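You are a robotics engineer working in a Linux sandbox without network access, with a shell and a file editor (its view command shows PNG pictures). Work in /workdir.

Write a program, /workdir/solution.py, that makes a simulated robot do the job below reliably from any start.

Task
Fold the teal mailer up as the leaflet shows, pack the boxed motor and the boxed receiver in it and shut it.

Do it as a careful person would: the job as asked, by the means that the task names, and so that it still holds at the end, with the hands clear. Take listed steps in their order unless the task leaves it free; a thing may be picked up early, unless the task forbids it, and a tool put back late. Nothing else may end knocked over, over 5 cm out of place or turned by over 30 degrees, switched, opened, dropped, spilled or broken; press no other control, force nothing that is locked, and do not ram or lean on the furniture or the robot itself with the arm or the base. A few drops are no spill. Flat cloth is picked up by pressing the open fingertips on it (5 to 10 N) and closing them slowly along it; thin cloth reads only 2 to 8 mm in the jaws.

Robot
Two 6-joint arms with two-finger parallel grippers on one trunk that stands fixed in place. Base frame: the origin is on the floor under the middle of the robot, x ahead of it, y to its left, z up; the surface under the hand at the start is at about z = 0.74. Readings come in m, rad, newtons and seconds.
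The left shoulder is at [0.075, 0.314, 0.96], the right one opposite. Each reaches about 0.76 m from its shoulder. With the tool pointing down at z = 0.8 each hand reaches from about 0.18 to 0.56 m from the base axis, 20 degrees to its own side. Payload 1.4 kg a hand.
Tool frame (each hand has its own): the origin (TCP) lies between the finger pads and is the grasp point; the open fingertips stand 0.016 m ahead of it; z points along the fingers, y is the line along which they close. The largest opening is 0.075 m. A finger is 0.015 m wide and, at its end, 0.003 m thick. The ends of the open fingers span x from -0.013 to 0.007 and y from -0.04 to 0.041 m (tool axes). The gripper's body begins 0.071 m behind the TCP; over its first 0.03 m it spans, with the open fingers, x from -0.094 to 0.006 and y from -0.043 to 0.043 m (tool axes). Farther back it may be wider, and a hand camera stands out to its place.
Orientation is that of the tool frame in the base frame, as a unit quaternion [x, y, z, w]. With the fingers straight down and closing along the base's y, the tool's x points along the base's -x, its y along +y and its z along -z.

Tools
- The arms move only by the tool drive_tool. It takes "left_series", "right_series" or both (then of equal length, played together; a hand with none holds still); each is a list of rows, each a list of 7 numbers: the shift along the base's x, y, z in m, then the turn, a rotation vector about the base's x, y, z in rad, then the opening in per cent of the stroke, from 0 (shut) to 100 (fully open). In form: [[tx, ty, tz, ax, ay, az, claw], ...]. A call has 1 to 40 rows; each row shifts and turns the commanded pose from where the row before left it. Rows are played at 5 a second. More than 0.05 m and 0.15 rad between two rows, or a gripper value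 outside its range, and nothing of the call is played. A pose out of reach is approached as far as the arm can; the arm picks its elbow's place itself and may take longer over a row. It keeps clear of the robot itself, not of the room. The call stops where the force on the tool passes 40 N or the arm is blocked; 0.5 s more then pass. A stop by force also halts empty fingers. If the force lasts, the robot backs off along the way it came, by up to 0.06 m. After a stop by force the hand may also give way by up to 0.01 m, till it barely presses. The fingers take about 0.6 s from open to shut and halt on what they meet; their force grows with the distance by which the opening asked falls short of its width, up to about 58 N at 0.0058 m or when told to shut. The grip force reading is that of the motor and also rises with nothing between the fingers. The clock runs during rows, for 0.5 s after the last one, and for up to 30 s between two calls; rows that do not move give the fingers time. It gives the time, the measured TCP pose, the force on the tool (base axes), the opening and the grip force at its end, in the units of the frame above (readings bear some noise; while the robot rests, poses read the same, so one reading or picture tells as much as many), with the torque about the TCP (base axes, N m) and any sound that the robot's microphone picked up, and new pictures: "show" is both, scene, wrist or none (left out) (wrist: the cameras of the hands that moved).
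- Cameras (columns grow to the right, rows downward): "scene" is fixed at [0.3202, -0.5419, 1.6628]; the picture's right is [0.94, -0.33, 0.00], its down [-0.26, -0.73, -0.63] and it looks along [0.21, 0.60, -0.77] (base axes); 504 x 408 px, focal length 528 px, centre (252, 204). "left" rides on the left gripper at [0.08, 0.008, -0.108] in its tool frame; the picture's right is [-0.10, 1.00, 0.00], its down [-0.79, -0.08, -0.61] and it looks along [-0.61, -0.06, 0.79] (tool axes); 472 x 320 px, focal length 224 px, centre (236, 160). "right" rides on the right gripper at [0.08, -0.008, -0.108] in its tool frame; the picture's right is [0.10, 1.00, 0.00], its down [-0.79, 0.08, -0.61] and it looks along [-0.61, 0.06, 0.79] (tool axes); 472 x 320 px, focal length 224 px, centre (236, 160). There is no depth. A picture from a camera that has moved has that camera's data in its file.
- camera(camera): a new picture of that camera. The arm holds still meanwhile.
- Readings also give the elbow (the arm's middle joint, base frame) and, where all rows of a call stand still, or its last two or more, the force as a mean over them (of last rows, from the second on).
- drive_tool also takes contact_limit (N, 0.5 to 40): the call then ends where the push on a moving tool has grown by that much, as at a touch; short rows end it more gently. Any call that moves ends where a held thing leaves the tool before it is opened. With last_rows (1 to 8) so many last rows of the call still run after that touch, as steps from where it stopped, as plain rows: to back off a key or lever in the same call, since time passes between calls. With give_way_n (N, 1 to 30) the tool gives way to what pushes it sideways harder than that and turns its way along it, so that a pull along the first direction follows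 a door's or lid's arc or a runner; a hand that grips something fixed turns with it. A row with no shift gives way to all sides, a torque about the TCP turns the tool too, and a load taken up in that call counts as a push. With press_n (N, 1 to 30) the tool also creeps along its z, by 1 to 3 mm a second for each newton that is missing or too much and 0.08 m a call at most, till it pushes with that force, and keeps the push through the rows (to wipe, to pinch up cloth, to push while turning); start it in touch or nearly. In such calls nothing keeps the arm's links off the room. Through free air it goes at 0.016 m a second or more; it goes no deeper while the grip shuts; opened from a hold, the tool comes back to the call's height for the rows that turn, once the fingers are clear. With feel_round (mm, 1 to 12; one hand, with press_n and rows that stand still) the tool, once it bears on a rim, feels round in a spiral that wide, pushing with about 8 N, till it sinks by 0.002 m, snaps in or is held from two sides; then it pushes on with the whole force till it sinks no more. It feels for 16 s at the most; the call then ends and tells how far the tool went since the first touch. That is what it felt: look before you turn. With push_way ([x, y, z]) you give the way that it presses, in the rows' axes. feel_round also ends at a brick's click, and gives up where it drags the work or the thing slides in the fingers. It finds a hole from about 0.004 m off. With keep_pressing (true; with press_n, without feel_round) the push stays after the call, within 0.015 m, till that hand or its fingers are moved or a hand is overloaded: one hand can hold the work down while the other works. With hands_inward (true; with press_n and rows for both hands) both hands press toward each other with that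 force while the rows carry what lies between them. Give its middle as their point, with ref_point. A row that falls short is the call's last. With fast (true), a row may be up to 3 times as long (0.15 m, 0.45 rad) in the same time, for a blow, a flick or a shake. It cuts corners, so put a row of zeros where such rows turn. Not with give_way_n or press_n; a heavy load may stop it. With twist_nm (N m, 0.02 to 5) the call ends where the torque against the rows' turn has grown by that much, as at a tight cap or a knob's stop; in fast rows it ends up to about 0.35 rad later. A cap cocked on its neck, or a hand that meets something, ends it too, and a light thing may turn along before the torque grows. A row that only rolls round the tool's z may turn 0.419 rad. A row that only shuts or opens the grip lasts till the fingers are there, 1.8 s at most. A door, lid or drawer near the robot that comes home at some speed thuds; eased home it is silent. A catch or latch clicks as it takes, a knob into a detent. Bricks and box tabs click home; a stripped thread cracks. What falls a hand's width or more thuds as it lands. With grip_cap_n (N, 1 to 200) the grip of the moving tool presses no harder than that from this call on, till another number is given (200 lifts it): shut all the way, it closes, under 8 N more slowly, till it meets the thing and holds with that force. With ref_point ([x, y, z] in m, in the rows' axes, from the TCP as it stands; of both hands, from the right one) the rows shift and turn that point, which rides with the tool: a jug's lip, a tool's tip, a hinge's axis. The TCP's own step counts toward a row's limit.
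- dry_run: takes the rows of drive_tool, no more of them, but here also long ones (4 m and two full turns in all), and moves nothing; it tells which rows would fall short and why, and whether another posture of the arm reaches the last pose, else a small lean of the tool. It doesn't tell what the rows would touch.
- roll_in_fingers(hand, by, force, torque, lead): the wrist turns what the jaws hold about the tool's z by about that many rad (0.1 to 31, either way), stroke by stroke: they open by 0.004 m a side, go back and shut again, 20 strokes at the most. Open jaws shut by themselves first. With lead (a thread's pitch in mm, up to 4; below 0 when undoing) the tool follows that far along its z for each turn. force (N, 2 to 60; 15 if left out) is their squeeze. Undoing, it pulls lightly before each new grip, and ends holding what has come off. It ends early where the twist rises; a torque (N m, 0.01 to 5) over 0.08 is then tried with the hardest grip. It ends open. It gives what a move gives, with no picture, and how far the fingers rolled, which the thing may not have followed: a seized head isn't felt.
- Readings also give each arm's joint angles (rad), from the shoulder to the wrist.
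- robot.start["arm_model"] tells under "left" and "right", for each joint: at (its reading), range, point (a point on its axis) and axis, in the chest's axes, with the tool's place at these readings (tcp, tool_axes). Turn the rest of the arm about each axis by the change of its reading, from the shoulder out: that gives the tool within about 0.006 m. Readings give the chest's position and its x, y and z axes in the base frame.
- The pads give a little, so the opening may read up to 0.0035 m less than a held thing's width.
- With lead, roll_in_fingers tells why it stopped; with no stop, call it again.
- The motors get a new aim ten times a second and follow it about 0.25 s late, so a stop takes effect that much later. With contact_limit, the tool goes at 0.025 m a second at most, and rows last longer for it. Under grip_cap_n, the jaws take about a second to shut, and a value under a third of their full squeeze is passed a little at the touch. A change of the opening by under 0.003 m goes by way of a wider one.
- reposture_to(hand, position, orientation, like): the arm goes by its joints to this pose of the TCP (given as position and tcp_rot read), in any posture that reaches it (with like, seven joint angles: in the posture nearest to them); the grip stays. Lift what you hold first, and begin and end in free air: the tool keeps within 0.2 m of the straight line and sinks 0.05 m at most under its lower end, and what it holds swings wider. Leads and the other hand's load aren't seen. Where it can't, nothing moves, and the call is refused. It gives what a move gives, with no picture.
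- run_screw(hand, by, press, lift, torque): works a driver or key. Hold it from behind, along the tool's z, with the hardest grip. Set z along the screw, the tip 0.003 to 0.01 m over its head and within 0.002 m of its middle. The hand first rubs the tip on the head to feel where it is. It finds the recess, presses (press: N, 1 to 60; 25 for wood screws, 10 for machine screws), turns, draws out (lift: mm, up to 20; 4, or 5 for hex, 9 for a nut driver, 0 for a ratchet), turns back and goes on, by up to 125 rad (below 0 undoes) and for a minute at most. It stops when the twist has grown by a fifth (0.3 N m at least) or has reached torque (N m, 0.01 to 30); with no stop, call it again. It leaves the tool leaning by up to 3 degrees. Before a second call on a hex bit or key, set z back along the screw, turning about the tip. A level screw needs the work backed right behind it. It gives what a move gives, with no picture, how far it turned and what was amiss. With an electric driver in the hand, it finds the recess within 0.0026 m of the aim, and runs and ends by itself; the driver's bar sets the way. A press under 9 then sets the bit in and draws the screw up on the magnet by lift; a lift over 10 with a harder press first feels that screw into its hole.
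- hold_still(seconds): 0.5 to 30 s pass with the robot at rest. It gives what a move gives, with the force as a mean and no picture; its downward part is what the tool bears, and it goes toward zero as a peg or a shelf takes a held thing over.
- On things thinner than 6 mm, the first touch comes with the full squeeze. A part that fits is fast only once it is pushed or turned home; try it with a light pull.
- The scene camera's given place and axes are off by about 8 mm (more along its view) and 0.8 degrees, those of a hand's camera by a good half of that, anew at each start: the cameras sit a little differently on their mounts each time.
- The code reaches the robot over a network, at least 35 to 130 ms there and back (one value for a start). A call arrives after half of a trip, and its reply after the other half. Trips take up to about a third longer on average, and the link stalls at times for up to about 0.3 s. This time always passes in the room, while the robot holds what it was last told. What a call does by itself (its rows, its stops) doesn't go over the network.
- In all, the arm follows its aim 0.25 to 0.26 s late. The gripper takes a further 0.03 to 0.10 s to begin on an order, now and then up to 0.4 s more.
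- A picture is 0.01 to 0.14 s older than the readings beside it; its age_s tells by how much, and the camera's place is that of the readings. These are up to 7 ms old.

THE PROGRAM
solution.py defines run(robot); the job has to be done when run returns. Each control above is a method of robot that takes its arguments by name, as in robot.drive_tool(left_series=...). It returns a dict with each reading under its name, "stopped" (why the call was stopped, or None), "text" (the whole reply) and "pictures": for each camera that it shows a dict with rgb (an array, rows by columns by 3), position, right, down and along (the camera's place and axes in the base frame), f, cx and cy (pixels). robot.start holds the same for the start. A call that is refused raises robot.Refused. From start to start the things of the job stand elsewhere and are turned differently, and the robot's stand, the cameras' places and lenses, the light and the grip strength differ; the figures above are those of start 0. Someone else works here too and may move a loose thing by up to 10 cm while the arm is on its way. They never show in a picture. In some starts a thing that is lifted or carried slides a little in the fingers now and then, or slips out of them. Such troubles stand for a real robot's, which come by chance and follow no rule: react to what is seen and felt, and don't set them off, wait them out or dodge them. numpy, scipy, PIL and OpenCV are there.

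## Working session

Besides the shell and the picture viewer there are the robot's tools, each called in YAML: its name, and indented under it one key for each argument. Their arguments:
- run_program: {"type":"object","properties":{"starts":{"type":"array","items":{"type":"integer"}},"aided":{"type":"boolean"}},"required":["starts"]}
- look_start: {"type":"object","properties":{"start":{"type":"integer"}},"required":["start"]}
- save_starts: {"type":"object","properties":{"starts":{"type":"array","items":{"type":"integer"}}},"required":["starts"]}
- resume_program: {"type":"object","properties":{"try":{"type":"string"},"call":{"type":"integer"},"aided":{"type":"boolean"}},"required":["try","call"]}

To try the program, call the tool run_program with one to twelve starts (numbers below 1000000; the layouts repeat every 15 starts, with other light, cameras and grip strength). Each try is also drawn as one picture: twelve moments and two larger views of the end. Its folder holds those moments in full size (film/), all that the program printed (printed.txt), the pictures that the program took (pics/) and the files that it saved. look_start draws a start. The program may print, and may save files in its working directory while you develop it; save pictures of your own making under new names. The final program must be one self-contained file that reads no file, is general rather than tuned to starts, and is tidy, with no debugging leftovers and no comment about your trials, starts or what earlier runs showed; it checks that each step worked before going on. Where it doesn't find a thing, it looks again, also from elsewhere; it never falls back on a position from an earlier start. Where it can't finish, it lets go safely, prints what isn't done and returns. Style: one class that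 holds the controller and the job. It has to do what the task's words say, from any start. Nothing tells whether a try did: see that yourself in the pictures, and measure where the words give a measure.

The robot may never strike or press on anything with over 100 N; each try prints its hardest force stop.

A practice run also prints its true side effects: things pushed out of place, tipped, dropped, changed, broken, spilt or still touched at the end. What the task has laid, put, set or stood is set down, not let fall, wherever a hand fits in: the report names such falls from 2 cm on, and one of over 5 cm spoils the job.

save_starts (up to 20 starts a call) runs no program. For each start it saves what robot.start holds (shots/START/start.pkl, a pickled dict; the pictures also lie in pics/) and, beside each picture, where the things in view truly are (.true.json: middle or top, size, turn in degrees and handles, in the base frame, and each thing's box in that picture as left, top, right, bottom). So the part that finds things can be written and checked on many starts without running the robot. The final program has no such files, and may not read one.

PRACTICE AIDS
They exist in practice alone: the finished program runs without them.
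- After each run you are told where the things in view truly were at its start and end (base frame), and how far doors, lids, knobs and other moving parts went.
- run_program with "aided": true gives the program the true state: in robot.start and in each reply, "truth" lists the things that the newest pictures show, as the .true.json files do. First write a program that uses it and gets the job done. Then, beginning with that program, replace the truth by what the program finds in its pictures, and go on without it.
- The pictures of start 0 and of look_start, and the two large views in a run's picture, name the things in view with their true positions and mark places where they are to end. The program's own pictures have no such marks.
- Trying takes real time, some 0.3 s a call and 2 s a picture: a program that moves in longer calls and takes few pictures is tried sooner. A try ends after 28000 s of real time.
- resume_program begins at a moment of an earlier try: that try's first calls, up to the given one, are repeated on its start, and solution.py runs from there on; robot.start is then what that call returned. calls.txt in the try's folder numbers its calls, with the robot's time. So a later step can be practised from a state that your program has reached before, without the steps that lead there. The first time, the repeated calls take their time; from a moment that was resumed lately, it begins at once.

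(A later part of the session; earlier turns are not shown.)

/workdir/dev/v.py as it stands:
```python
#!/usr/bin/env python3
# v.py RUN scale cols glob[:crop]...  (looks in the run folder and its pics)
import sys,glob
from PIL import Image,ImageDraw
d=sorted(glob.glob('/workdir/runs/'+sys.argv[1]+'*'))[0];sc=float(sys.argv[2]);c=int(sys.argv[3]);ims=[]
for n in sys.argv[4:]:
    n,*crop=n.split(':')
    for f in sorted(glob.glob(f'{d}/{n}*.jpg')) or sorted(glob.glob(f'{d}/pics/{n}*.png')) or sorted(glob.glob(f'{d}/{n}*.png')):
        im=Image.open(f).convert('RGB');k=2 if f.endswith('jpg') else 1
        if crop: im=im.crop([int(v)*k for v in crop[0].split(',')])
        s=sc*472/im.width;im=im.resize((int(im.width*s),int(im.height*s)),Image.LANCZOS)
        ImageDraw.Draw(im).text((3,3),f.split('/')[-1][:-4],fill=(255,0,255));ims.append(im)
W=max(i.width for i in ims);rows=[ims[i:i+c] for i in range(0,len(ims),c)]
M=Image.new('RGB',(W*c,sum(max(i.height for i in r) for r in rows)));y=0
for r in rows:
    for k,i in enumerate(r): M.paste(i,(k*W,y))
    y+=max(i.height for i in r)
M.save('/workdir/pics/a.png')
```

View /workdir/pics/a.png

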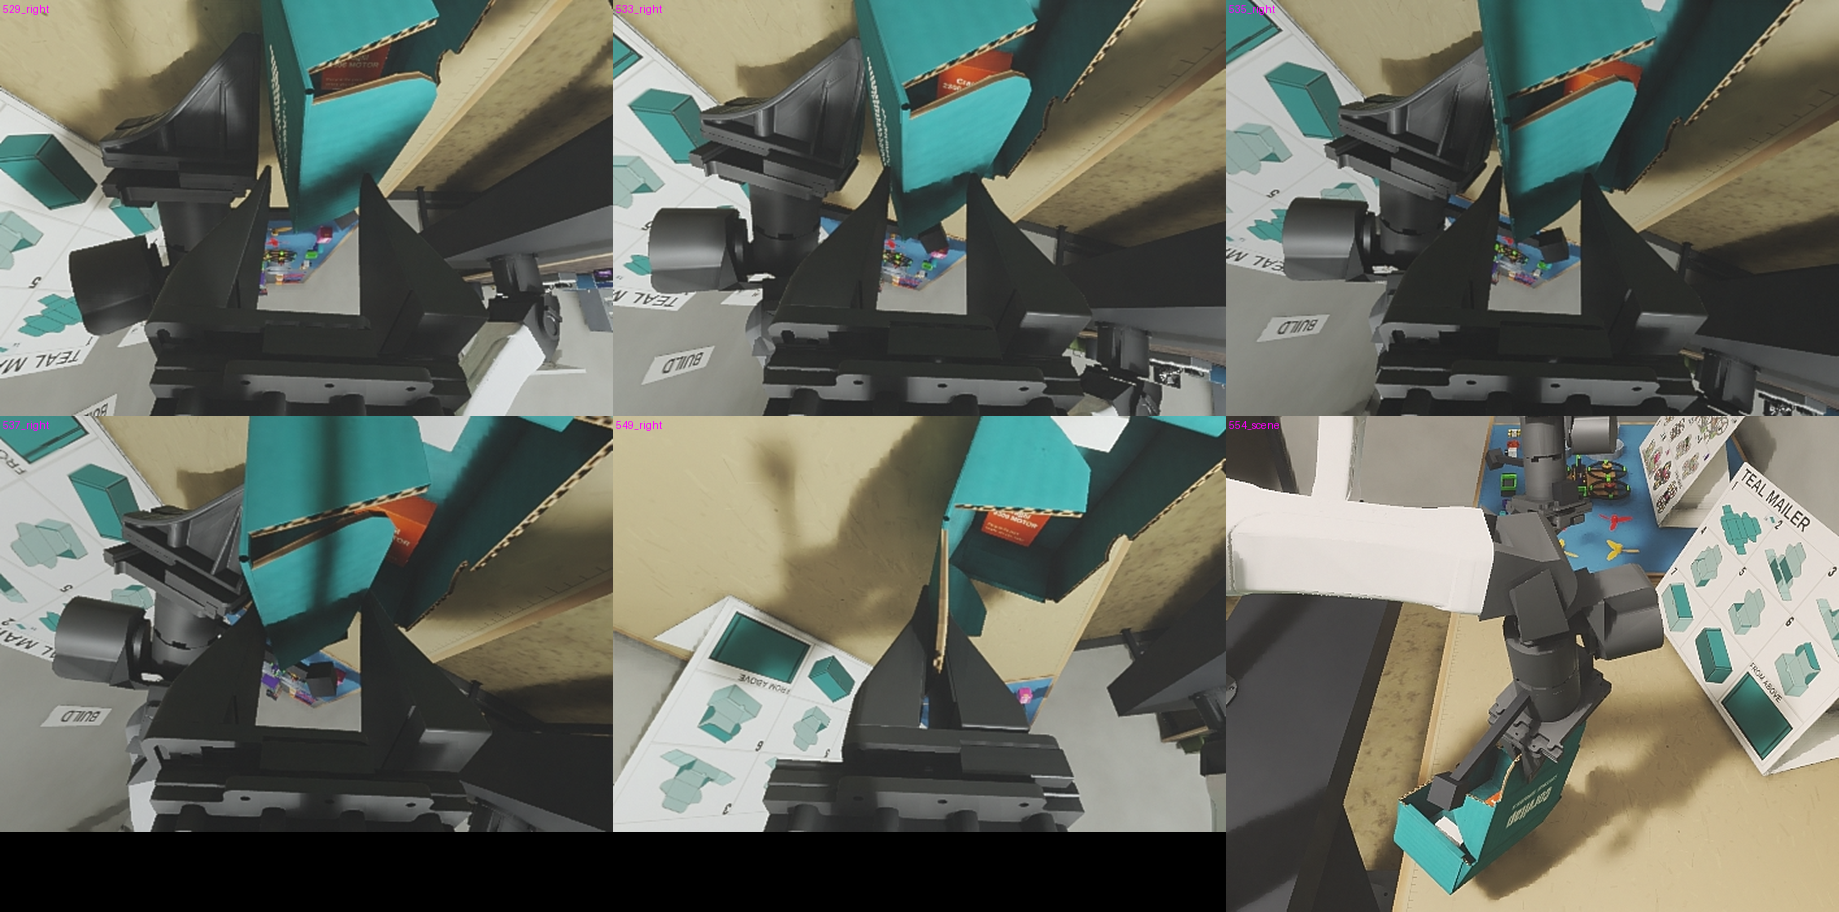

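```bash
cd /workdir; cat src/0_head.py; sed -n 109,118p runs/115_start80/log.txt | cut -c1-600
```

```text
"""Fold a roll-end mailer, pack two boxed parts in it and shut it.

The hand cameras are first calibrated against the flat blank. A hinged model of the mailer is then
fitted to the pictures after every step, and a step is repeated until that model shows it done.
The arms are soft, so a push is made by aiming beyond the place that the fingers touch.

Lengths are in mm and forces in N. The mailer's frame has its origin under the middle of its
floor, x to the right-hand wall, y to the lid and z up. Moves are written for the right hand
(side +1) and mirrored for the left one (side -1). A tool pose is that of the fingertips.
"""
import re
from contextlib import suppress
from functools import partial
from types import SimpleNamespace

import cv2
import numpy as np
from scipy.ndimage import map_coordinates
from scipy.optimize import least_squares
from scipy.spatial.transform import Rotation

RIGHT, LEFT, SCENE = 1, -1, 0
HANDS = {RIGHT: 'right', LEFT: 'left'}
TABLE = 740.0
CARD = 3.0
TIP_AHEAD = 16.0
STROKE = 75.0
X, Y, Z = np.eye(3)
TCP = np.eye(4) - TIP_AHEAD * np.outer(np.eye(4)[2], np.eye(4)[3])
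ROW_UNITS = np.array([1e3, 1e3, 1e3, 1, 1, 1])  # the robot takes rows to four decimals of m and rad

# The joints that move, their stiffness (N mm/rad) and how far friction lets them trail (rad).
JOINTS = [0, 1, 3, 4, 5, 6]
STIFFNESS = np.array([80, 80, 80, 10, 10, 10]) * 1e3
FRICTION = np.array([4.5, 12, 9.5, 8, 7.5, 7]) * 1e-3
# Spread of the arm's errors: joint zeros, joint gains, sag, place of the base, camera mount.
ERROR_SPREAD = np.r_[[.05] * 6, [.015] * 6, .003, .003, .015, .015, [4] * 3, [.005] * 3,
                     [5] * 3, [.01] * 3]
LINK_WEIGHTS = np.triu(np.tile([1.5, 1, .5, 1.2], (4, 1))) * 9.81e-3
TRUNK_FRONT, TRUNK_TOP = 159, 940
ELBOW_RANGE = (.36, 2.8)
USUAL_POSTURE = np.array([.4, .8, 1.3, .8, 1.57, 0])
EASY_JOINTS = np.array([[-1.2, -1.2, .3, -1.35, .4, -1.85], [2, 1.9, 2.6, 1.4, 2.7, 1.85]])
# One finger's cross-sections: distance behind the tip, least x, thickness.
FINGER = np.array([(0, -7, 2.5), (21, -26, 8), (33, -40, 13), (45, -60, 22), (54, -82, 28),
                   (63, -100, 28), (72, -100, 28)])
FINGER_EDGES = np.array([(x, sign * np.interp(behind, FINGER[:, 0], FINGER[:, 2]), -behind)
                         for behind in range(55) for sign in (1, -1)
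                         for x in np.linspace(np.interp(behind, FINGER[:, 0], FINGER[:, 1]), 6, 5)])
TIP_CORNER = np.array([5.5, 1.3, 0])

# The flat blank. Each panel: parent, direction away from its crease, place of the crease, outline.
BLANK = {
    'floor': (None, None, 0, [(-83.2, -44.5), (83.2, -44.5), (83.2, 44.5), (-83.2, 44.5)]),
    'front': ('floor', -Y, 44.5, [(80, -44.5), (-80, -44.5), (-80, -100.1), (-10.7, -100.1),
                                  (-7.6, -92.4), (0, -89.3), (7.6, -92.4), (10.7, -100.1),
                                  (80, -100.1)]),
    'back': ('floor', Y, 44.5, [(-80, 44.5), (80, 44.5), (80, 101.3), (-80, 101.3)]),
    'lid': ('back', Y, 101.3, [(-72, 101.3), (72, 101.3), (72, 187.1), (-72, 187.1)]),
    'tuck': ('lid', Y, 187.1, [(-66.4, 187.1), (66.4, 187.1), (66.4, 220), (61.8, 229.2),
                               (52, 237.5), (-52, 237.5), (-61.8, 229.2), (-66.4, 220)]),
}
for _s in HANDS:
    for _name, _parent, _crease, _outline in [
        ('front ear', 'front', 80, [(80, -98.3), (95, -97.1), (119, -82.6), (119, -52),
                                    (115, -47.5), (80, -47.5)]),
        ('back ear', 'back', 80, [(80, 47.5), (115, 47.5), (119, 52), (119, 82.6), (95, 97.1),
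                                  (80, 98.3)]),
        ('wing', 'lid', 72, [(72, 105), (78, 105.5), (88, 109.2), (98, 115.2), (109.2, 127),
                             (118.8, 141), (118.8, 164), (72, 179.3)]),
        ('outer', 'floor', 83.2, [(83.2, -45.6), (140.2, -45.6), (140.2, 45.6), (83.2, 45.6)]),
        ('top', ('outer', _s), 140.2, [(140.2, -41.6), (147.1, -41.3), (147.1, 41.3),
                                       (140.2, 41.6)]),
        ('inner', ('top', _s), 147.1, [(147.1, -41.3), (200, -38.7), (200, 38.7), (147.1, 41.3)]),
    ]:
        BLANK[_name, _s] = (_parent, _s * X, _crease, [(_s * x, y) for x, y in _outline[::_s]])
PANELS = list(BLANK)
WALL_PANELS = ('outer', 'top', 'inner', 'front ear', 'back ear')
CREASE_INSET = 1.2  # by so much a folded crease is rounded off
BLANK_MIDDLE = np.array([0, 45., 0])
# Pairs of nooks in the blank's outline (x, y, direction out of it); a fingertip in each holds the blank fast.
NOOKS = [[(side * x, y, 90 + side * (way - 90)) for x, y, way in pair] for side in HANDS
         for pair in [((122, -52, -45), (-122, 52, 135)), ((75, 184, 40), (-122, -52, 225)),
                      ((75, 184, 40), (0, -96, -90))]]
NOOK_ATTITUDES = [(-5, 90, 0, 0), (-4, 90, 0, -8), (0, 90, 45, -3), (4, 90, 0, -16), (0, 90, 80, -3), (16, 90, 0, -30)]
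# Strokes down a folded wall: opening, most squeeze, downward force.
TAB_STROKES = [(4, 4, 10), (4, 6, 14), (13, 200, 5), (12, 200, 5), (11, 200, 5), (10, 200, 5), (4, 9, 19)]
# Length, width and height of the boxes.
BOXES = {'motor': (46, 46, 20), 'receiver': (54, 36, 16)}
PACKING_PLACE = (422, 0)
GRIP_HEIGHT = 8.0
BOX_SQUEEZE = 25
# Where the hands pass low over the table: middle along y, and half sizes, in the mailer's frame.
HAND_ZONES = [(-28, (320, 33)), (50, (255, 110)), (50, (200, 135))]
# Places (from the base, in the mailer's axes) and attitudes from which the whole mat is seen.
LOOKOUTS = [((200, 300, 200), (10, 30, 30)), ((330, 370, 220), (0, 0, 70)), ((230, 430, 200), (15, 0, 0))]
# Places in the mailer's frame, and attitudes, from which it is inspected.
INSPECTIONS = [((190, -20, 130), (30, 70, 20)), ((150, -80, 190), (20, 40, 20)), ((200, 10, 210), (15, 70, 50))]
LID_INSPECTIONS = [((150, 65, 150), (22, 85, 70))] + INSPECTIONS[::-1]
# Places over the blank's middle, and attitudes, from which the hand cameras are calibrated.
FIRST_VIEWS = [((120, -90, 130), (20, 40, 25)), ((110, -60, 80), (15, 50, 0)), ((150, -50, 70), (45, 80, 5)),
               ((130, -120, 80), (35, 15, 55)), ((130, -40, 60), (25, 45, 30))]
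CLOSE_VIEWS = [((100, -90, 90), (10, 40, 20)), ((170, -50, 45), (45, 90, 0)), ((135, -130, 50), (40, 5, 75)),
               ((90, 0, 60), (55, 85, 5)), ((90, -70, 45), (25, 20, -20)), ((110, -30, 130), (35, 50, 30)),
               ((200, -60, 60), (15, 60, 10))]


class Failed(Exception):
    """A step did not work."""


def frame(rotation=np.eye(3), place=(0, 0, 0)):
    result = np.eye(4)
    result[:3, :3], result[:3, 3] = rotation, place
    return result


def spin(vector):
    """Rotation matrix of a rotation vector."""
    return cv2.Rodrigues(np.asarray(vector, float))[0]


def turn(axis, degrees):
    return spin(np.asarray(axis) * np.radians(degrees))


def turn_between(start, end):
    """Rotation vector that takes one frame's axes to another's."""
    r = end[:3, :3] @ start[:3, :3].T
    half = np.array([r[2, 1] - r[1, 2], r[0, 2] - r[2, 0], r[1, 0] - r[0, 1]]) / 2
    sine = np.sqrt(half @ half) + 1e-12
    return half * np.arctan2(sine, (r.trace() - 1) / 2) / sine


def cross(a, b):
    return a[..., [1, 2, 0]] * b[..., [2, 0, 1]] - a[..., [2, 0, 1]] * b[..., [1, 2, 0]]


def hinge(axis, point, radians):
    """The pose that turns about an axis through a point."""
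    rotation = spin(axis * radians)
    return frame(rotation, point - rotation @ point)


def carry(pose, points):
    """Points given in a pose's frame, in the frame that the pose is given in."""
    return np.asarray(points, float) @ pose[:3, :3].T + pose[:3, 3]


def nudge(pose, twist):
    """A pose shifted by twist[:3] and turned about its own origin by twist[3:]."""
    return frame(spin(twist[3:]) @ pose[:3, :3], pose[:3, 3] + twist[:3])


def twist_between(start, end):
    return np.concatenate([end[:3, 3] - start[:3, 3], turn_between(start, end)])


def attitude(tilt, heading, yaw, skew=0):
    """Axes of the right tool: its camera yawed from the front to the right, its tip tilted
    towards a heading (0 to the lid, 90 to the left), and a last turn about the closing line."""
    return (turn(turn(Z, heading) @ X, tilt) @ turn(Z, yaw + 90) @ np.diag([-1., 1, -1])
            @ turn(Y, skew))


def wrap(degrees, period=360):
    return (degrees + period / 2) % period - period / 2


class MailerJob:
    """The controller of both arms, the cameras' model of the mailer, and the job's steps."""

    def __init__(self, robot):
        self.robot = robot
        self.reading = robot.start
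        self.hand_corners = np.vstack(self.hand_shape(STROKE))
        self.arms = {side: self.new_arm(side) for side in HANDS}
        self.scene_error = np.zeros(6)
        self.state = np.zeros(2 + len(PANELS))
        self.spread = np.diag(np.r_[400, 400, .01, [1e-6] * (len(PANELS) - 1)])
        self.sightings, self.blank_places, self.fingertips = [], [], {}
        self.clicked, self.locked, self.tries = False, set(), 0
        self.boxes, self.target, self.room_map = {}, (400, 0), None
        self.build_blank()

356 TRY put the motor in the mailer 0 margin 39.2
358 BOX receiver [1] 1.19 [ 600.3 -251.7] 15 err [ 7.3 -5.7] -1 z [0.74, 0.756] 
358 pack receiver {'side': 1, 'quarter': 2, 'skew': -30, 'width': 36, 'cost': np.float64(2.5698013868344227)}
360 BOX receiver [1] 1.21 [ 599.8 -248.7] 16 err [ 6.8 -2.7] 0 z [0.74, 0.756] 
365 LOOK [-1] 0.68/147 [414.1  -0.9] -88.0 d [ 0.6 -3. ] front=81 back=83 lid=-22 Rfe=90(89) Rbe=90(89) Ro=91(89) Rt=90(88) Ri=90(91) Lfe=90(89) Lbe=90 Lo=90(89) Lt=90(85) Li=90(94)
369 INJECTED [74.3  2.3 91.1] [0.403, 0.002, 0.741] -88.0 front=81.3 back=81.0 lid=-21.0 tuck=-1.3 Rfe=89.2 Rbe=89.2 Ro=89.4 Rt=88.4 Ri=90.9 Lo=89.4 Lt=85.1 {'name': 'boxed receiver', 'centre': [0.408, -0.076, 0.808], 'size': [0.054, 0.036, 0.016], 'yaw': 93.0, 'tilt': 2, 'foot_top_z': [0.799, 0.817], 'call': 369}
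375 BOX receiver [1] 0.67 [414.3 -54.5] 8 err [ 6.3 21.5] -85 z [0.799, 0.817] 
379 LOOK [1, -1] 0.80/343 [413.6   0.2] -88.3 d [-0.5  1. ] front=80 back=83 lid=-22 Rfe=90(89) Rbe=90(89) Ro=91(89) Rt=90(88) Ri=90(91) Lfe=90(89) Lbe=90(89) Lo=91(89) Lt=90(85) Li=90(94)
379 TRY put the receiver in the mailer 0 margin 17.4
379 MARK s6 t=708
```

```bash
cd /workdir; cat src/5_tools.py src/dev.py; cat src/x/slip.py; ls src/x | tr '\n' ' '
```

```text
    # ---- Handling card ----

    def lie(self, side, name, degrees=None):
        """Where a panel's flat coordinates lie for the right hand, at its own or another angle."""
        panel = name if name in BLANK else (name, side)
        state = self.state.copy()
        if degrees is not None:
            state[2 + PANELS.index(panel)] = np.radians(degrees)
        mirror = np.diag([side, 1., 1, 1])
        return mirror @ np.linalg.inv(self.mailer()) @ self.panel_frames(state)[0][PANELS.index(panel)] @ mirror

    @staticmethod
    def ahead(axes, way, finger=None):
        """How far the end of the shut fingers, or of one finger, reaches along `way` from its middle."""
        return np.abs(way @ axes) @ (6, 2.5 if finger is None else 1.25, 0)

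    def against(self, side, name, point, axes, push=(0, 0, 0), gap=0):
        """A waypoint with the shut fingertips behind a point of a panel and the fingers just touching
        its outer face or its edge; `push` is in the panel's axes."""
        panel = self.lie(side, name)
        local = FINGER_EDGES @ (panel[:3, :3].T @ axes).T + (*point, 0)
        behind = self.panel_at(local[:, :2]) == 1 + PANELS.index(name if name in BLANK else (name, RIGHT))
        return self.at(side, carry(panel, (*point, -gap - local[behind, 2].max())), axes, push=panel[:3, :3] @ push)

    def hold(self, side, place, axes, force=15):
        """Pin the card to the table with shut fingers."""
        x, y, z = place
        z += self.ahead(axes, Z)
        self.move({side: [self.at(side, (x, y, z) - axes[:, 2] * 45, axes), self.at(side, (x, y, z + 6), axes)]})
        self.move({side: [self.at(side, (x, y, z), axes), self.at(side, (x, y, z), axes, push=-force * Z)]}, 4)

    def let_go(self, side, back=15):
        """Take the push off a hand and draw it back along its fingers."""
        self.move({side: [self.here(side), self.here(side, 6 * Z),
                          self.here(side, -back * self.arms[side].goal[:3, 2])]}, 12)

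    def pry(self, side, name, edge, outward, axes, degrees, force, opening=60):
        """Lift a flat panel by the friction of one fingertip on its edge."""
        lower = axes[:, 1] * -np.sign(axes[2, 1]) * (opening / 2 + 1.25)
        offset = outward * self.ahead(axes, outward, 1) + Z * self.ahead(axes, Z, 1) - lower

        def go(pace, *steps):
            path = []
            for angle, gap, rise, inward, up in steps:
                panel = self.lie(side, name, angle)
                path.append(self.at(side, carry(panel, edge) + offset + gap * outward + rise * Z, axes, opening,
                                    panel[:3, :3] @ (up * Z - inward * outward)))
            self.move({side: path}, pace)

        go(35, (0, 12, 35, 0, 0), (0, 7, 6, 0, 0))
        self.look(side)
        go(4, (0, 7, 0, 0, 0), (0, 7, 0, 0, -4))
        go(3, (0, 0, 0, 2.5, -4), (0, 0, 0, force + 2.5, -3.5))
        go(3, (0, 0, 0, force, -1), (0, 0, 0, force, 0),
           *[(angle, 0, 0, force, force * .4) for angle in np.linspace(0, degrees, 5)[1:]])
        self.log(self.peek(side))  #D
        go(6, (degrees * .6, 0, 0, force / 2, 0), (degrees / 2, 0, 0, 0, 0), (degrees / 2, 20, 0, 0, 0))

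    def note(self, side, name, degrees, doubt=8):
        """Expect the crease of a panel on this side at an angle."""
        self.expect(name if name in BLANK else (name, side), degrees, doubt)

    def pinch(self, side, name, degrees, point, axes, opening=0, back=0, **options):
        """A waypoint with the fingers about a panel that stands at this angle; `axes` are given for the flat panel."""
        panel = self.lie(side, name, degrees)
        place = carry(panel, (*point, CARD / 2) - back * axes[:, 2])
        return self.at(side, place, panel[:3, :3] @ axes, opening, **options)

    def shifted(self, side, point, shift):
        """A waypoint shifted along the mailer's axes, without its push."""
        shift = self.mailer()[:3, :3] @ (np.array(shift) * (side, 1, 1))
        return SimpleNamespace(pose=frame(place=shift) @ point.pose, opening=point.opening, push=np.zeros(3))
    # ---- development ----
    calls = 0
    clicked = False
    locked = set()
    tries = 0
    verbose = False
    verbose2 = False
    truth = {}
    out = None

    def log(self, *a):
        if MailerJob.out is None:
            MailerJob.out = open('log.txt', 'w')
        f = lambda v: np.array2string(v, precision=1, suppress_small=True, max_line_width=200) if isinstance(v, np.ndarray) else (f'{v:.2f}' if isinstance(v, float) else str(v))
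        print(self.calls, *map(f, a), file=MailerJob.out, flush=True)

    def keep_truth(self, reply):
        for t in reply.get('truth') or []:
            self.truth[t['name']] = dict(t, call=self.calls)

    def true_angles(self, since):
        out = {}
        for p in PANELS[1:]:
            n = p if isinstance(p, str) else HANDS[p[1]] + ' ' + p[0]
            n = n.replace('wing', 'lid wing').replace('top', 'wall top').replace('outer', 'outer wall').replace('inner', 'inner wall')
            n = {'front': 'front wall', 'back': 'back wall', 'tuck': 'tuck flap'}.get(n, n)
            t = self.truth.get('teal mailer ' + n)
            if t and t['call'] > since:
                out[p] = t['now']
        return out

    @staticmethod
    def short(p):
        return p if isinstance(p, str) else 'RL'[p[1] < 0] + ''.join(w[0] for w in p[0].split())

    def trace(self, paths):
        M = self.mailer()
        if getattr(self, 'leaned', 0) > .03:
            self.log('LEAN', list(paths), np.degrees(self.leaned))
        self.leaned = 0
        for side in paths if self.verbose or self.reading['stopped'] or 'heard' in self.reading['text'] or 'approached' in self.reading['text'] else ():
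            arm = self.arms[side]
            mirror = np.array([side, 1, 1])
            err = (self.true_pose(arm, arm.joints)[:3, 3] - arm.goal[:3, 3]) @ M[:3, :3] * mirror
            ex = [l[:260].replace("out of reach, approached as far as the arm can","OOR") for l in self.reading['text'].split('\n') if not l.startswith(('left_', 'right_', 'left joints', 'right joints', 'time_s', 'chest', 'stops so far'))]
            self.log(' ', arm.name[0], self.tip(side), 'e', err, 'F', self.felt(side) @ M[:3, :3] * mirror, 'w%.0f' % arm.width, *ex, *(['GAP %.0f' % self.gap()] if self.gap() < 35 else []))

    def mark(self, name):
        import pickle
        d = {k: v for k, v in vars(self).items() if k not in ('robot', 'reading', 'panel_map', 'edge_points', 'edge_normals', 'edge_owners', 'edge_is_cut')}
        pickle.dump(d, open(f'mark_{name}.pkl', 'wb'))
        self.log('MARK', name, 't=%.0f' % self.reading['time_s'])

    def overlay(self, view, state, name):
        im = cv2.resize(np.uint8(255 * (view.rgb / 255) ** .8), None, fx=2, fy=2, interpolation=cv2.INTER_CUBIC)
        if hasattr(view, 'hits') and len(view.hits) == len(view.edges.points):
            for p, h in zip(self.visible_edges(view, state).pixels if 0 else view.edges.pixels, view.hits):
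                cv2.circle(im, tuple(np.int32((p * 2 + .5) * 8)), 8, (255, 255, 0) if h else (255, 0, 0), -1, shift=3)
        cv2.drawContours(im, cv2.findContours(cv2.resize(view.hidden, None, fx=2, fy=2), cv2.RETR_LIST, cv2.CHAIN_APPROX_SIMPLE)[0], -1, (120, 120, 255))
        cv2.imwrite(name, im[..., ::-1])

    def save_look(self, views, spread, true):
        import pickle
        vs = [dict(vars(v), rgb=np.uint8(v.rgb), teal=None, tint=None, evidence=None) for v in views]
        pickle.dump((vs, self.state.copy(), spread, true), open(f'look_{self.calls:03d}.pkl', 'wb'))

    def report(self, views, fit, true):
        d = (fit.state[:2] - self.state[:2])
        a = np.degrees(fit.state[3:]); sd = np.degrees(np.sqrt(np.diag(fit.spread)[3:]))
        txt = ' '.join(f"{self.short(p)}={v:.0f}" + (f"~{s:.0f}" if s > 2.5 else '') + (f"({true[p]:.0f})" if p in true else '') for p, v, s in zip(PANELS[1:], a, sd) if abs(v) > 2.5 or abs(true.get(p, 0)) > 1.5)
        self.log('LOOK', [v.side for v in views], '%.2f/%d' % (fit.share, fit.sought.sum()), fit.state[:2], '%.1f' % wrap(np.degrees(fit.state[2])), 'd', d, txt)
        for v in views:
            self.overlay(v, fit.state, f'v{self.calls:03d}_{HANDS.get(v.side, "scene")[0]}.jpg')

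    def log_box(self, name, views, score, place, middle, half):
        t = self.truth.get('boxed ' + name)
        if score < 1.0 and t:
            import pickle
            pickle.dump(([dict(vars(v), rgb=np.uint8(v.rgb), teal=None, tint=None, evidence=None) for v in views], name, middle, half, t, score), open(f'box_{self.calls:03d}_{name}.pkl', 'wb'))
        if place is None:
            return self.log('BOX', name, 'none')
        self.log('BOX', name, [v.side for v in views], '%.2f' % score, place[:2], '%.0f' % np.degrees(place[2]), *([
            'err', place[:2] - np.array(t['centre'][:2]) * 1e3, '%.0f' % wrap(np.degrees(place[2]) - t['yaw'], 90 if name == 'motor' else 180),
            'z', t['foot_top_z'], 'OLD' * (t['call'] < self.calls - 2)] if t else []))

    def peek(self, *sides):
        since = self.calls
        for side in sides:
            self.calls += 1
            self.keep_truth(self.robot.camera(camera=HANDS.get(side, 'scene')))
        t = self.truth.get('teal mailer', {})
        return ' '.join([str(t.get('centre')), str(t.get('yaw'))] + [f'{self.short(p)}={a:.1f}' for p, a in self.true_angles(since).items() if abs(a) > .45])

    _clouds = {}

    def cloud(self, w):
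        from scipy.spatial import ConvexHull
        w = int(round(w / 5) * 5)
        if w not in self._clouds:
            P = []
            for piece in self.hand_shape(w):
                for t in piece[ConvexHull(piece).simplices].astype(float):
                    n = int(max(np.linalg.norm(t[0] - t[1]), np.linalg.norm(t[0] - t[2]), np.linalg.norm(t[1] - t[2])) / 9) + 1
                    P += [t[0] + (t[1] - t[0]) * i / n + (t[2] - t[0]) * j / n for i in range(n + 1) for j in range(n + 1 - i)]
            P = np.array(P)
            self._clouds[w] = P[np.unique(np.round(P / 8), axis=0, return_index=True)[1]]
        return self._clouds[w]

    def body(self, arm, joints):
        pose, p, ax = self.chain(arm, joints)
        links = np.vstack([np.linspace(a, b, 14) for a, b in [(p[2], p[3]), (p[3], p[4]), (p[4], p[5]), (p[4] - 30 * ax[4], p[4] + 30 * ax[4])]])
        return carry(pose, self.cloud(arm.width)), links

    def gap(self, joints=None):
        from scipy.spatial import cKDTree
        if joints is None:
            shift = lambda arm: self.true_pose(arm, arm.joints) @ np.linalg.inv(self.chain(arm, arm.joints)[0])
            a, b = [[carry(shift(arm), q) for q in self.body(arm, arm.joints)] for arm in self.arms.values()]
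        else:
            a, b = [self.body(arm, q) for arm, q in zip(self.arms.values(), joints)]
        return min(cKDTree(a[i]).query(b[k], distance_upper_bound=160)[0].min() - 36 * (i + k) for i in (0, 1) for k in (0, 1))


    def felt(self, side):
        """The force that the tip exerts, from how far the joints trail their aims (base axes)."""
        arm = self.arms[side]
        trail = self.solve(arm, arm.aim, arm.joints)[0] - arm.joints - FRICTION * arm.way
        return np.linalg.lstsq(self.levers(arm, arm.joints) / (STIFFNESS * FRICTION)[:, None],
                               trail / FRICTION, rcond=None)[0]


def exp(job):
    import random
    mode = int(abs(job.reading['right_position'][2]) * 1e4 + abs(job.reading['left_position'][1]) * 1e4) % 4
    victim = list(BOXES)[int(abs(job.reading['right_position'][1]) * 1e4) % 2]
    job.log('INJECT', mode, victim)
    stow, move, state = job.stow_box, job.move, {'n': None, 'done': False}
    def my_stow(name, grip):
        if name == victim and not state['done']:
            state.update(n=0, side=grip.side, done=True)
        return stow(name, grip)
    def my_move(paths, pace=35, **options):
        if state['n'] is None:
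            return move(paths, pace, **options)
        state['n'] += 1
        side = state['side']
        if state['n'] == (1 if mode < 2 else 2):
            state['n'] = None
            end = paths[side][-1]
            share = (.5, 1, .72, 1)[mode]
            start = job.arms[side].goal if mode >= 2 else paths[side][0].pose
            part = SimpleNamespace(pose=nudge(start, share * twist_between(start, end.pose)), opening=0, push=np.zeros(3))
            move({side: paths[side][:-1] + [part]}, pace)
            w = job.arms[side].width
            move({side: [job.here(side, opening=w + 7)] * 4 + [job.here(side, opening=0)] * 6})
            job.log('INJECTED', job.tip(side), job.peek(side, -side), job.truth.get('boxed ' + victim))
            return move({side: [end]}, pace)
        return move(paths, pace, **options)
    job.stow_box, job.move = my_stow, my_move
    MailerJob.mark = lambda self, name: self.log('MARK', name, 't=%.0f' % self.reading['time_s'])
    job.run()
a.py b.py dragsim.py dry.py lib.py restsim.py slip.py 
```

```bash
cd /workdir; ls runs/115_start80/*.jpg | sed 's/.*\///' | tr '\n' ' ' | tail -c 700; python3 dev/v.py 115_start80 1.3 3 v379_r v379_l v408_l v428_l v447_l v447_r; grep -h "INJECT\|TRY put\|END+30" runs/115_start*/log.txt | cut -c1-130
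```

```text
_r.jpg v161_l.jpg v161_r.jpg v172_l.jpg v172_r.jpg v183_r.jpg v190_r.jpg v196_l.jpg v196_r.jpg v207_l.jpg v214_l.jpg v220_l.jpg v220_r.jpg v234_l.jpg v234_r.jpg v238_l.jpg v238_r.jpg v252_l.jpg v252_r.jpg v256_l.jpg v256_r.jpg v262_r.jpg v268_r.jpg v289_r.jpg v301_l.jpg v301_r.jpg v306_l.jpg v322_l.jpg v335_l.jpg v335_r.jpg v344_r.jpg v356_l.jpg v356_r.jpg v365_l.jpg v379_l.jpg v379_r.jpg v383_r.jpg v392_r.jpg v401_r.jpg v408_l.jpg v408_r.jpg v412_l.jpg v421_l.jpg v428_l.jpg v428_r.jpg v431_l.jpg v447_l.jpg v447_r.jpg v461_l.jpg v461_r.jpg v472_l.jpg v472_r.jpg v475_r.jpg v502_l.jpg v502_r.jpg v506_l.jpg v506_r.jpg v506_s.jpg v510_l.jpg v510_r.jpg v510_s.jpg v514_l.jpg v514_r.jpg v514_s.jpg 0 INJECT 1 motor
343 INJECTED [189.9  -3.   91.9] [0.42, 0.002, 0.741] -89.0 lid=-21.3 Rfe=89.2 Rbe=89.2 Ro=89.4 Rt=85.0 Ri=94.2 Lfe=89.2 Lbe=89.2 
354 TRY put the motor in the mailer 0 margin -117.1
375 TRY put the motor in the mailer 1 margin 38.7
396 TRY put the receiver in the mailer 0 margin 39.9
562 END+30 [0.4, -0.001, 0.741] -84.0 front=91.1 back=86.4 lid=96.7 tuck=82.3 Ro=89.5 Rt=83.6 Ri=95.7 Lw=91.7 Lo=89.5 Lt=84.4 Li=9
0 INJECT 2 motor
381 INJECTED [76.   1.1 93.4] [0.414, 0.002, 0.741] -88.0 front=81.2 back=80.8 lid=-20.2 tuck=-1.3 Rt=87.9 Lfe=89.2 Lbe=89.2 Lo=89
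392 TRY put the motor in the mailer 0 margin -75.0
405 TRY put the motor in the mailer 1 margin -216.3
426 TRY put the motor in the mailer 2 margin 35.8
447 TRY put the receiver in the mailer 0 margin 36.6
585 END+30 [0.387, -0.003, 0.741] -81.0 front=91.3 back=89.1 lid=91.0 Rw=88.9 Ro=89.5 Rt=86.4 Ri=92.8 Lw=91.3 Lo=89.5 Lt=86.7 Li=9
0 INJECT 1 motor
332 INJECTED [189.4  -3.9  91.7] [0.429, 0.003, 0.741] -89.0 front=81.2 lid=-21.3 Rfe=89.2 Rbe=89.2 Ro=89.4 Rt=88.1 Lfe=89.2 Lbe=8
343 TRY put the motor in the mailer 0 margin -116.1
364 TRY put the motor in the mailer 1 margin 38.5
385 TRY put the receiver in the mailer 0 margin 38.3
522 END+30 [0.401, 0.004, 0.741] -83.0 front=91.3 back=89.1 lid=91.4 Rw=92.4 Ro=89.5 Rt=87.1 Ri=92.1 Lw=92.9 Lo=89.5 Lt=87.1 Li=92
0 INJECT 2 motor
354 INJECTED [74.4  0.9 91.3] [0.427, -0.006, 0.741] -91.0 front=80.8 back=80.3 lid=-21.9 tuck=-1.3 Ro=89.4 Rt=86.8 Lfe=89.2 Lbe=8
365 TRY put the motor in the mailer 0 margin -68.6
378 TRY put the motor in the mailer 1 margin -166.0
399 TRY put the motor in the mailer 2 margin 35.2
420 TRY put the receiver in the mailer 0 margin 32.1
549 END+30 [0.397, -0.008, 0.741] -84.0 front=91.3 back=89.1 lid=90.8 Rw=88.8 Ro=89.5 Rt=85.4 Ri=93.8 Lw=89.3 Lo=89.5 Lt=85.4 Li=9
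0 INJECT 2 receiver
356 TRY put the motor in the mailer 0 margin 39.2
369 INJECTED [74.3  2.3 91.1] [0.403, 0.002, 0.741] -88.0 front=81.3 back=81.0 lid=-21.0 tuck=-1.3 Rfe=89.2 Rbe=89.2 Ro=89.4 Rt=88
379 TRY put the receiver in the mailer 0 margin 17.4
0 INJECT 1 motor
308 INJECTED [188.5   1.6  93. ] [0.411, -0.014, 0.741] -90.0 lid=-21.1 Rfe=89.2 Rbe=89.2 Ro=89.4 Rt=90.1 Ri=89.2 Lfe=89.2 Lbe=89.
319 TRY put the motor in the mailer 0 margin -114.4
340 TRY put the motor in the mailer 1 margin 37.4
361 TRY put the receiver in the mailer 0 margin 39.6
490 END+30 [0.388, -0.014, 0.741] -85.0 front=91.3 back=89.2 lid=92.7 Rw=91.8 Ro=89.5 Rt=87.9 Ri=91.3 Lw=91.7 Lo=89.5 Lt=87.6 Li=9
0 INJECT 1 receiver
349 TRY put the motor in the mailer 0 margin 38.1
360 INJECTED [189.4  -4.8  91.1] [0.409, 0.01, 0.741] -88.0 Rfe=89.2 Rbe=89.2 Ro=89.4 Rt=89.5 Ri=89.8 Lfe=89.2 Lbe=89.2 Lo=89.4 Lt
371 TRY put the receiver in the mailer 0 margin -116.7
392 TRY put the receiver in the mailer 1 margin 38.0
529 END+30 [0.401, 0.015, 0.741] -84.0 front=91.3 back=89.1 lid=90.7 Rw=91.3 Ro=89.5 Rt=88.3 Ri=91.0 Lw=92.6 Lo=89.5 Lt=88.5 Li=90
0 INJECT 1 motor
355 INJECTED [189.4  -3.5  91.1] [0.422, 0.003, 0.741] -90.0 Rfe=89.2 Rbe=89.2 Ro=89.4 Rt=88.1 Ri=91.2 Lfe=89.2 Lbe=89.2 Lo=89.4 L
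366 TRY put the motor in the mailer 0 margin -115.4
387 TRY put the motor in the mailer 1 margin 37.1
408 TRY put the receiver in the mailer 0 margin 34.9
545 END+30 [0.407, 0.0, 0.741] -84.0 front=91.3 back=89.2 lid=93.0 Rw=90.9 Ro=89.5 Rt=87.1 Ri=92.2 Lw=92.0 Lo=89.5 Lt=87.7 Li=91.6
0 INJECT 2 receiver
361 TRY put the motor in the mailer 0 margin 41.8
374 INJECTED [76.9 -3.4 90. ] [0.418, 0.003, 0.741] -89.0 front=81.5 back=81.0 lid=-21.3 tuck=-1.3 Rfe=89.2 Rbe=89.2 Ro=89.4 Rt=88
384 TRY put the receiver in the mailer 0 margin 33.8
521 END+30 [0.403, 0.008, 0.741] -82.0 front=91.3 back=89.0 lid=88.8 tuck=90.8 Rw=88.8 Ro=89.5 Rt=86.3 Ri=93.0 Lw=90.4 Lo=89.5 Lt=
0 INJECT 1 motor
459 INJECTED [189.3  -2.3  91.6] [0.416, 0.011, 0.741] -87.0 Rfe=89.2 Rbe=89.2 Ro=89.4 Rt=90.6 Ri=88.7 Lfe=89.2 Lbe=89.2 Lo=89.4 L
470 TRY put the motor in the mailer 0 margin -113.7
491 TRY put the motor in the mailer 1 margin 39.0
512 TRY put the receiver in the mailer 0 margin 35.9
649 END+30 [0.409, 0.012, 0.741] -82.0 front=91.3 back=89.0 lid=89.8 tuck=89.8 Rw=92.3 Ro=89.5 Rt=89.1 Lw=89.5 Lo=89.5 Lt=89.6
```

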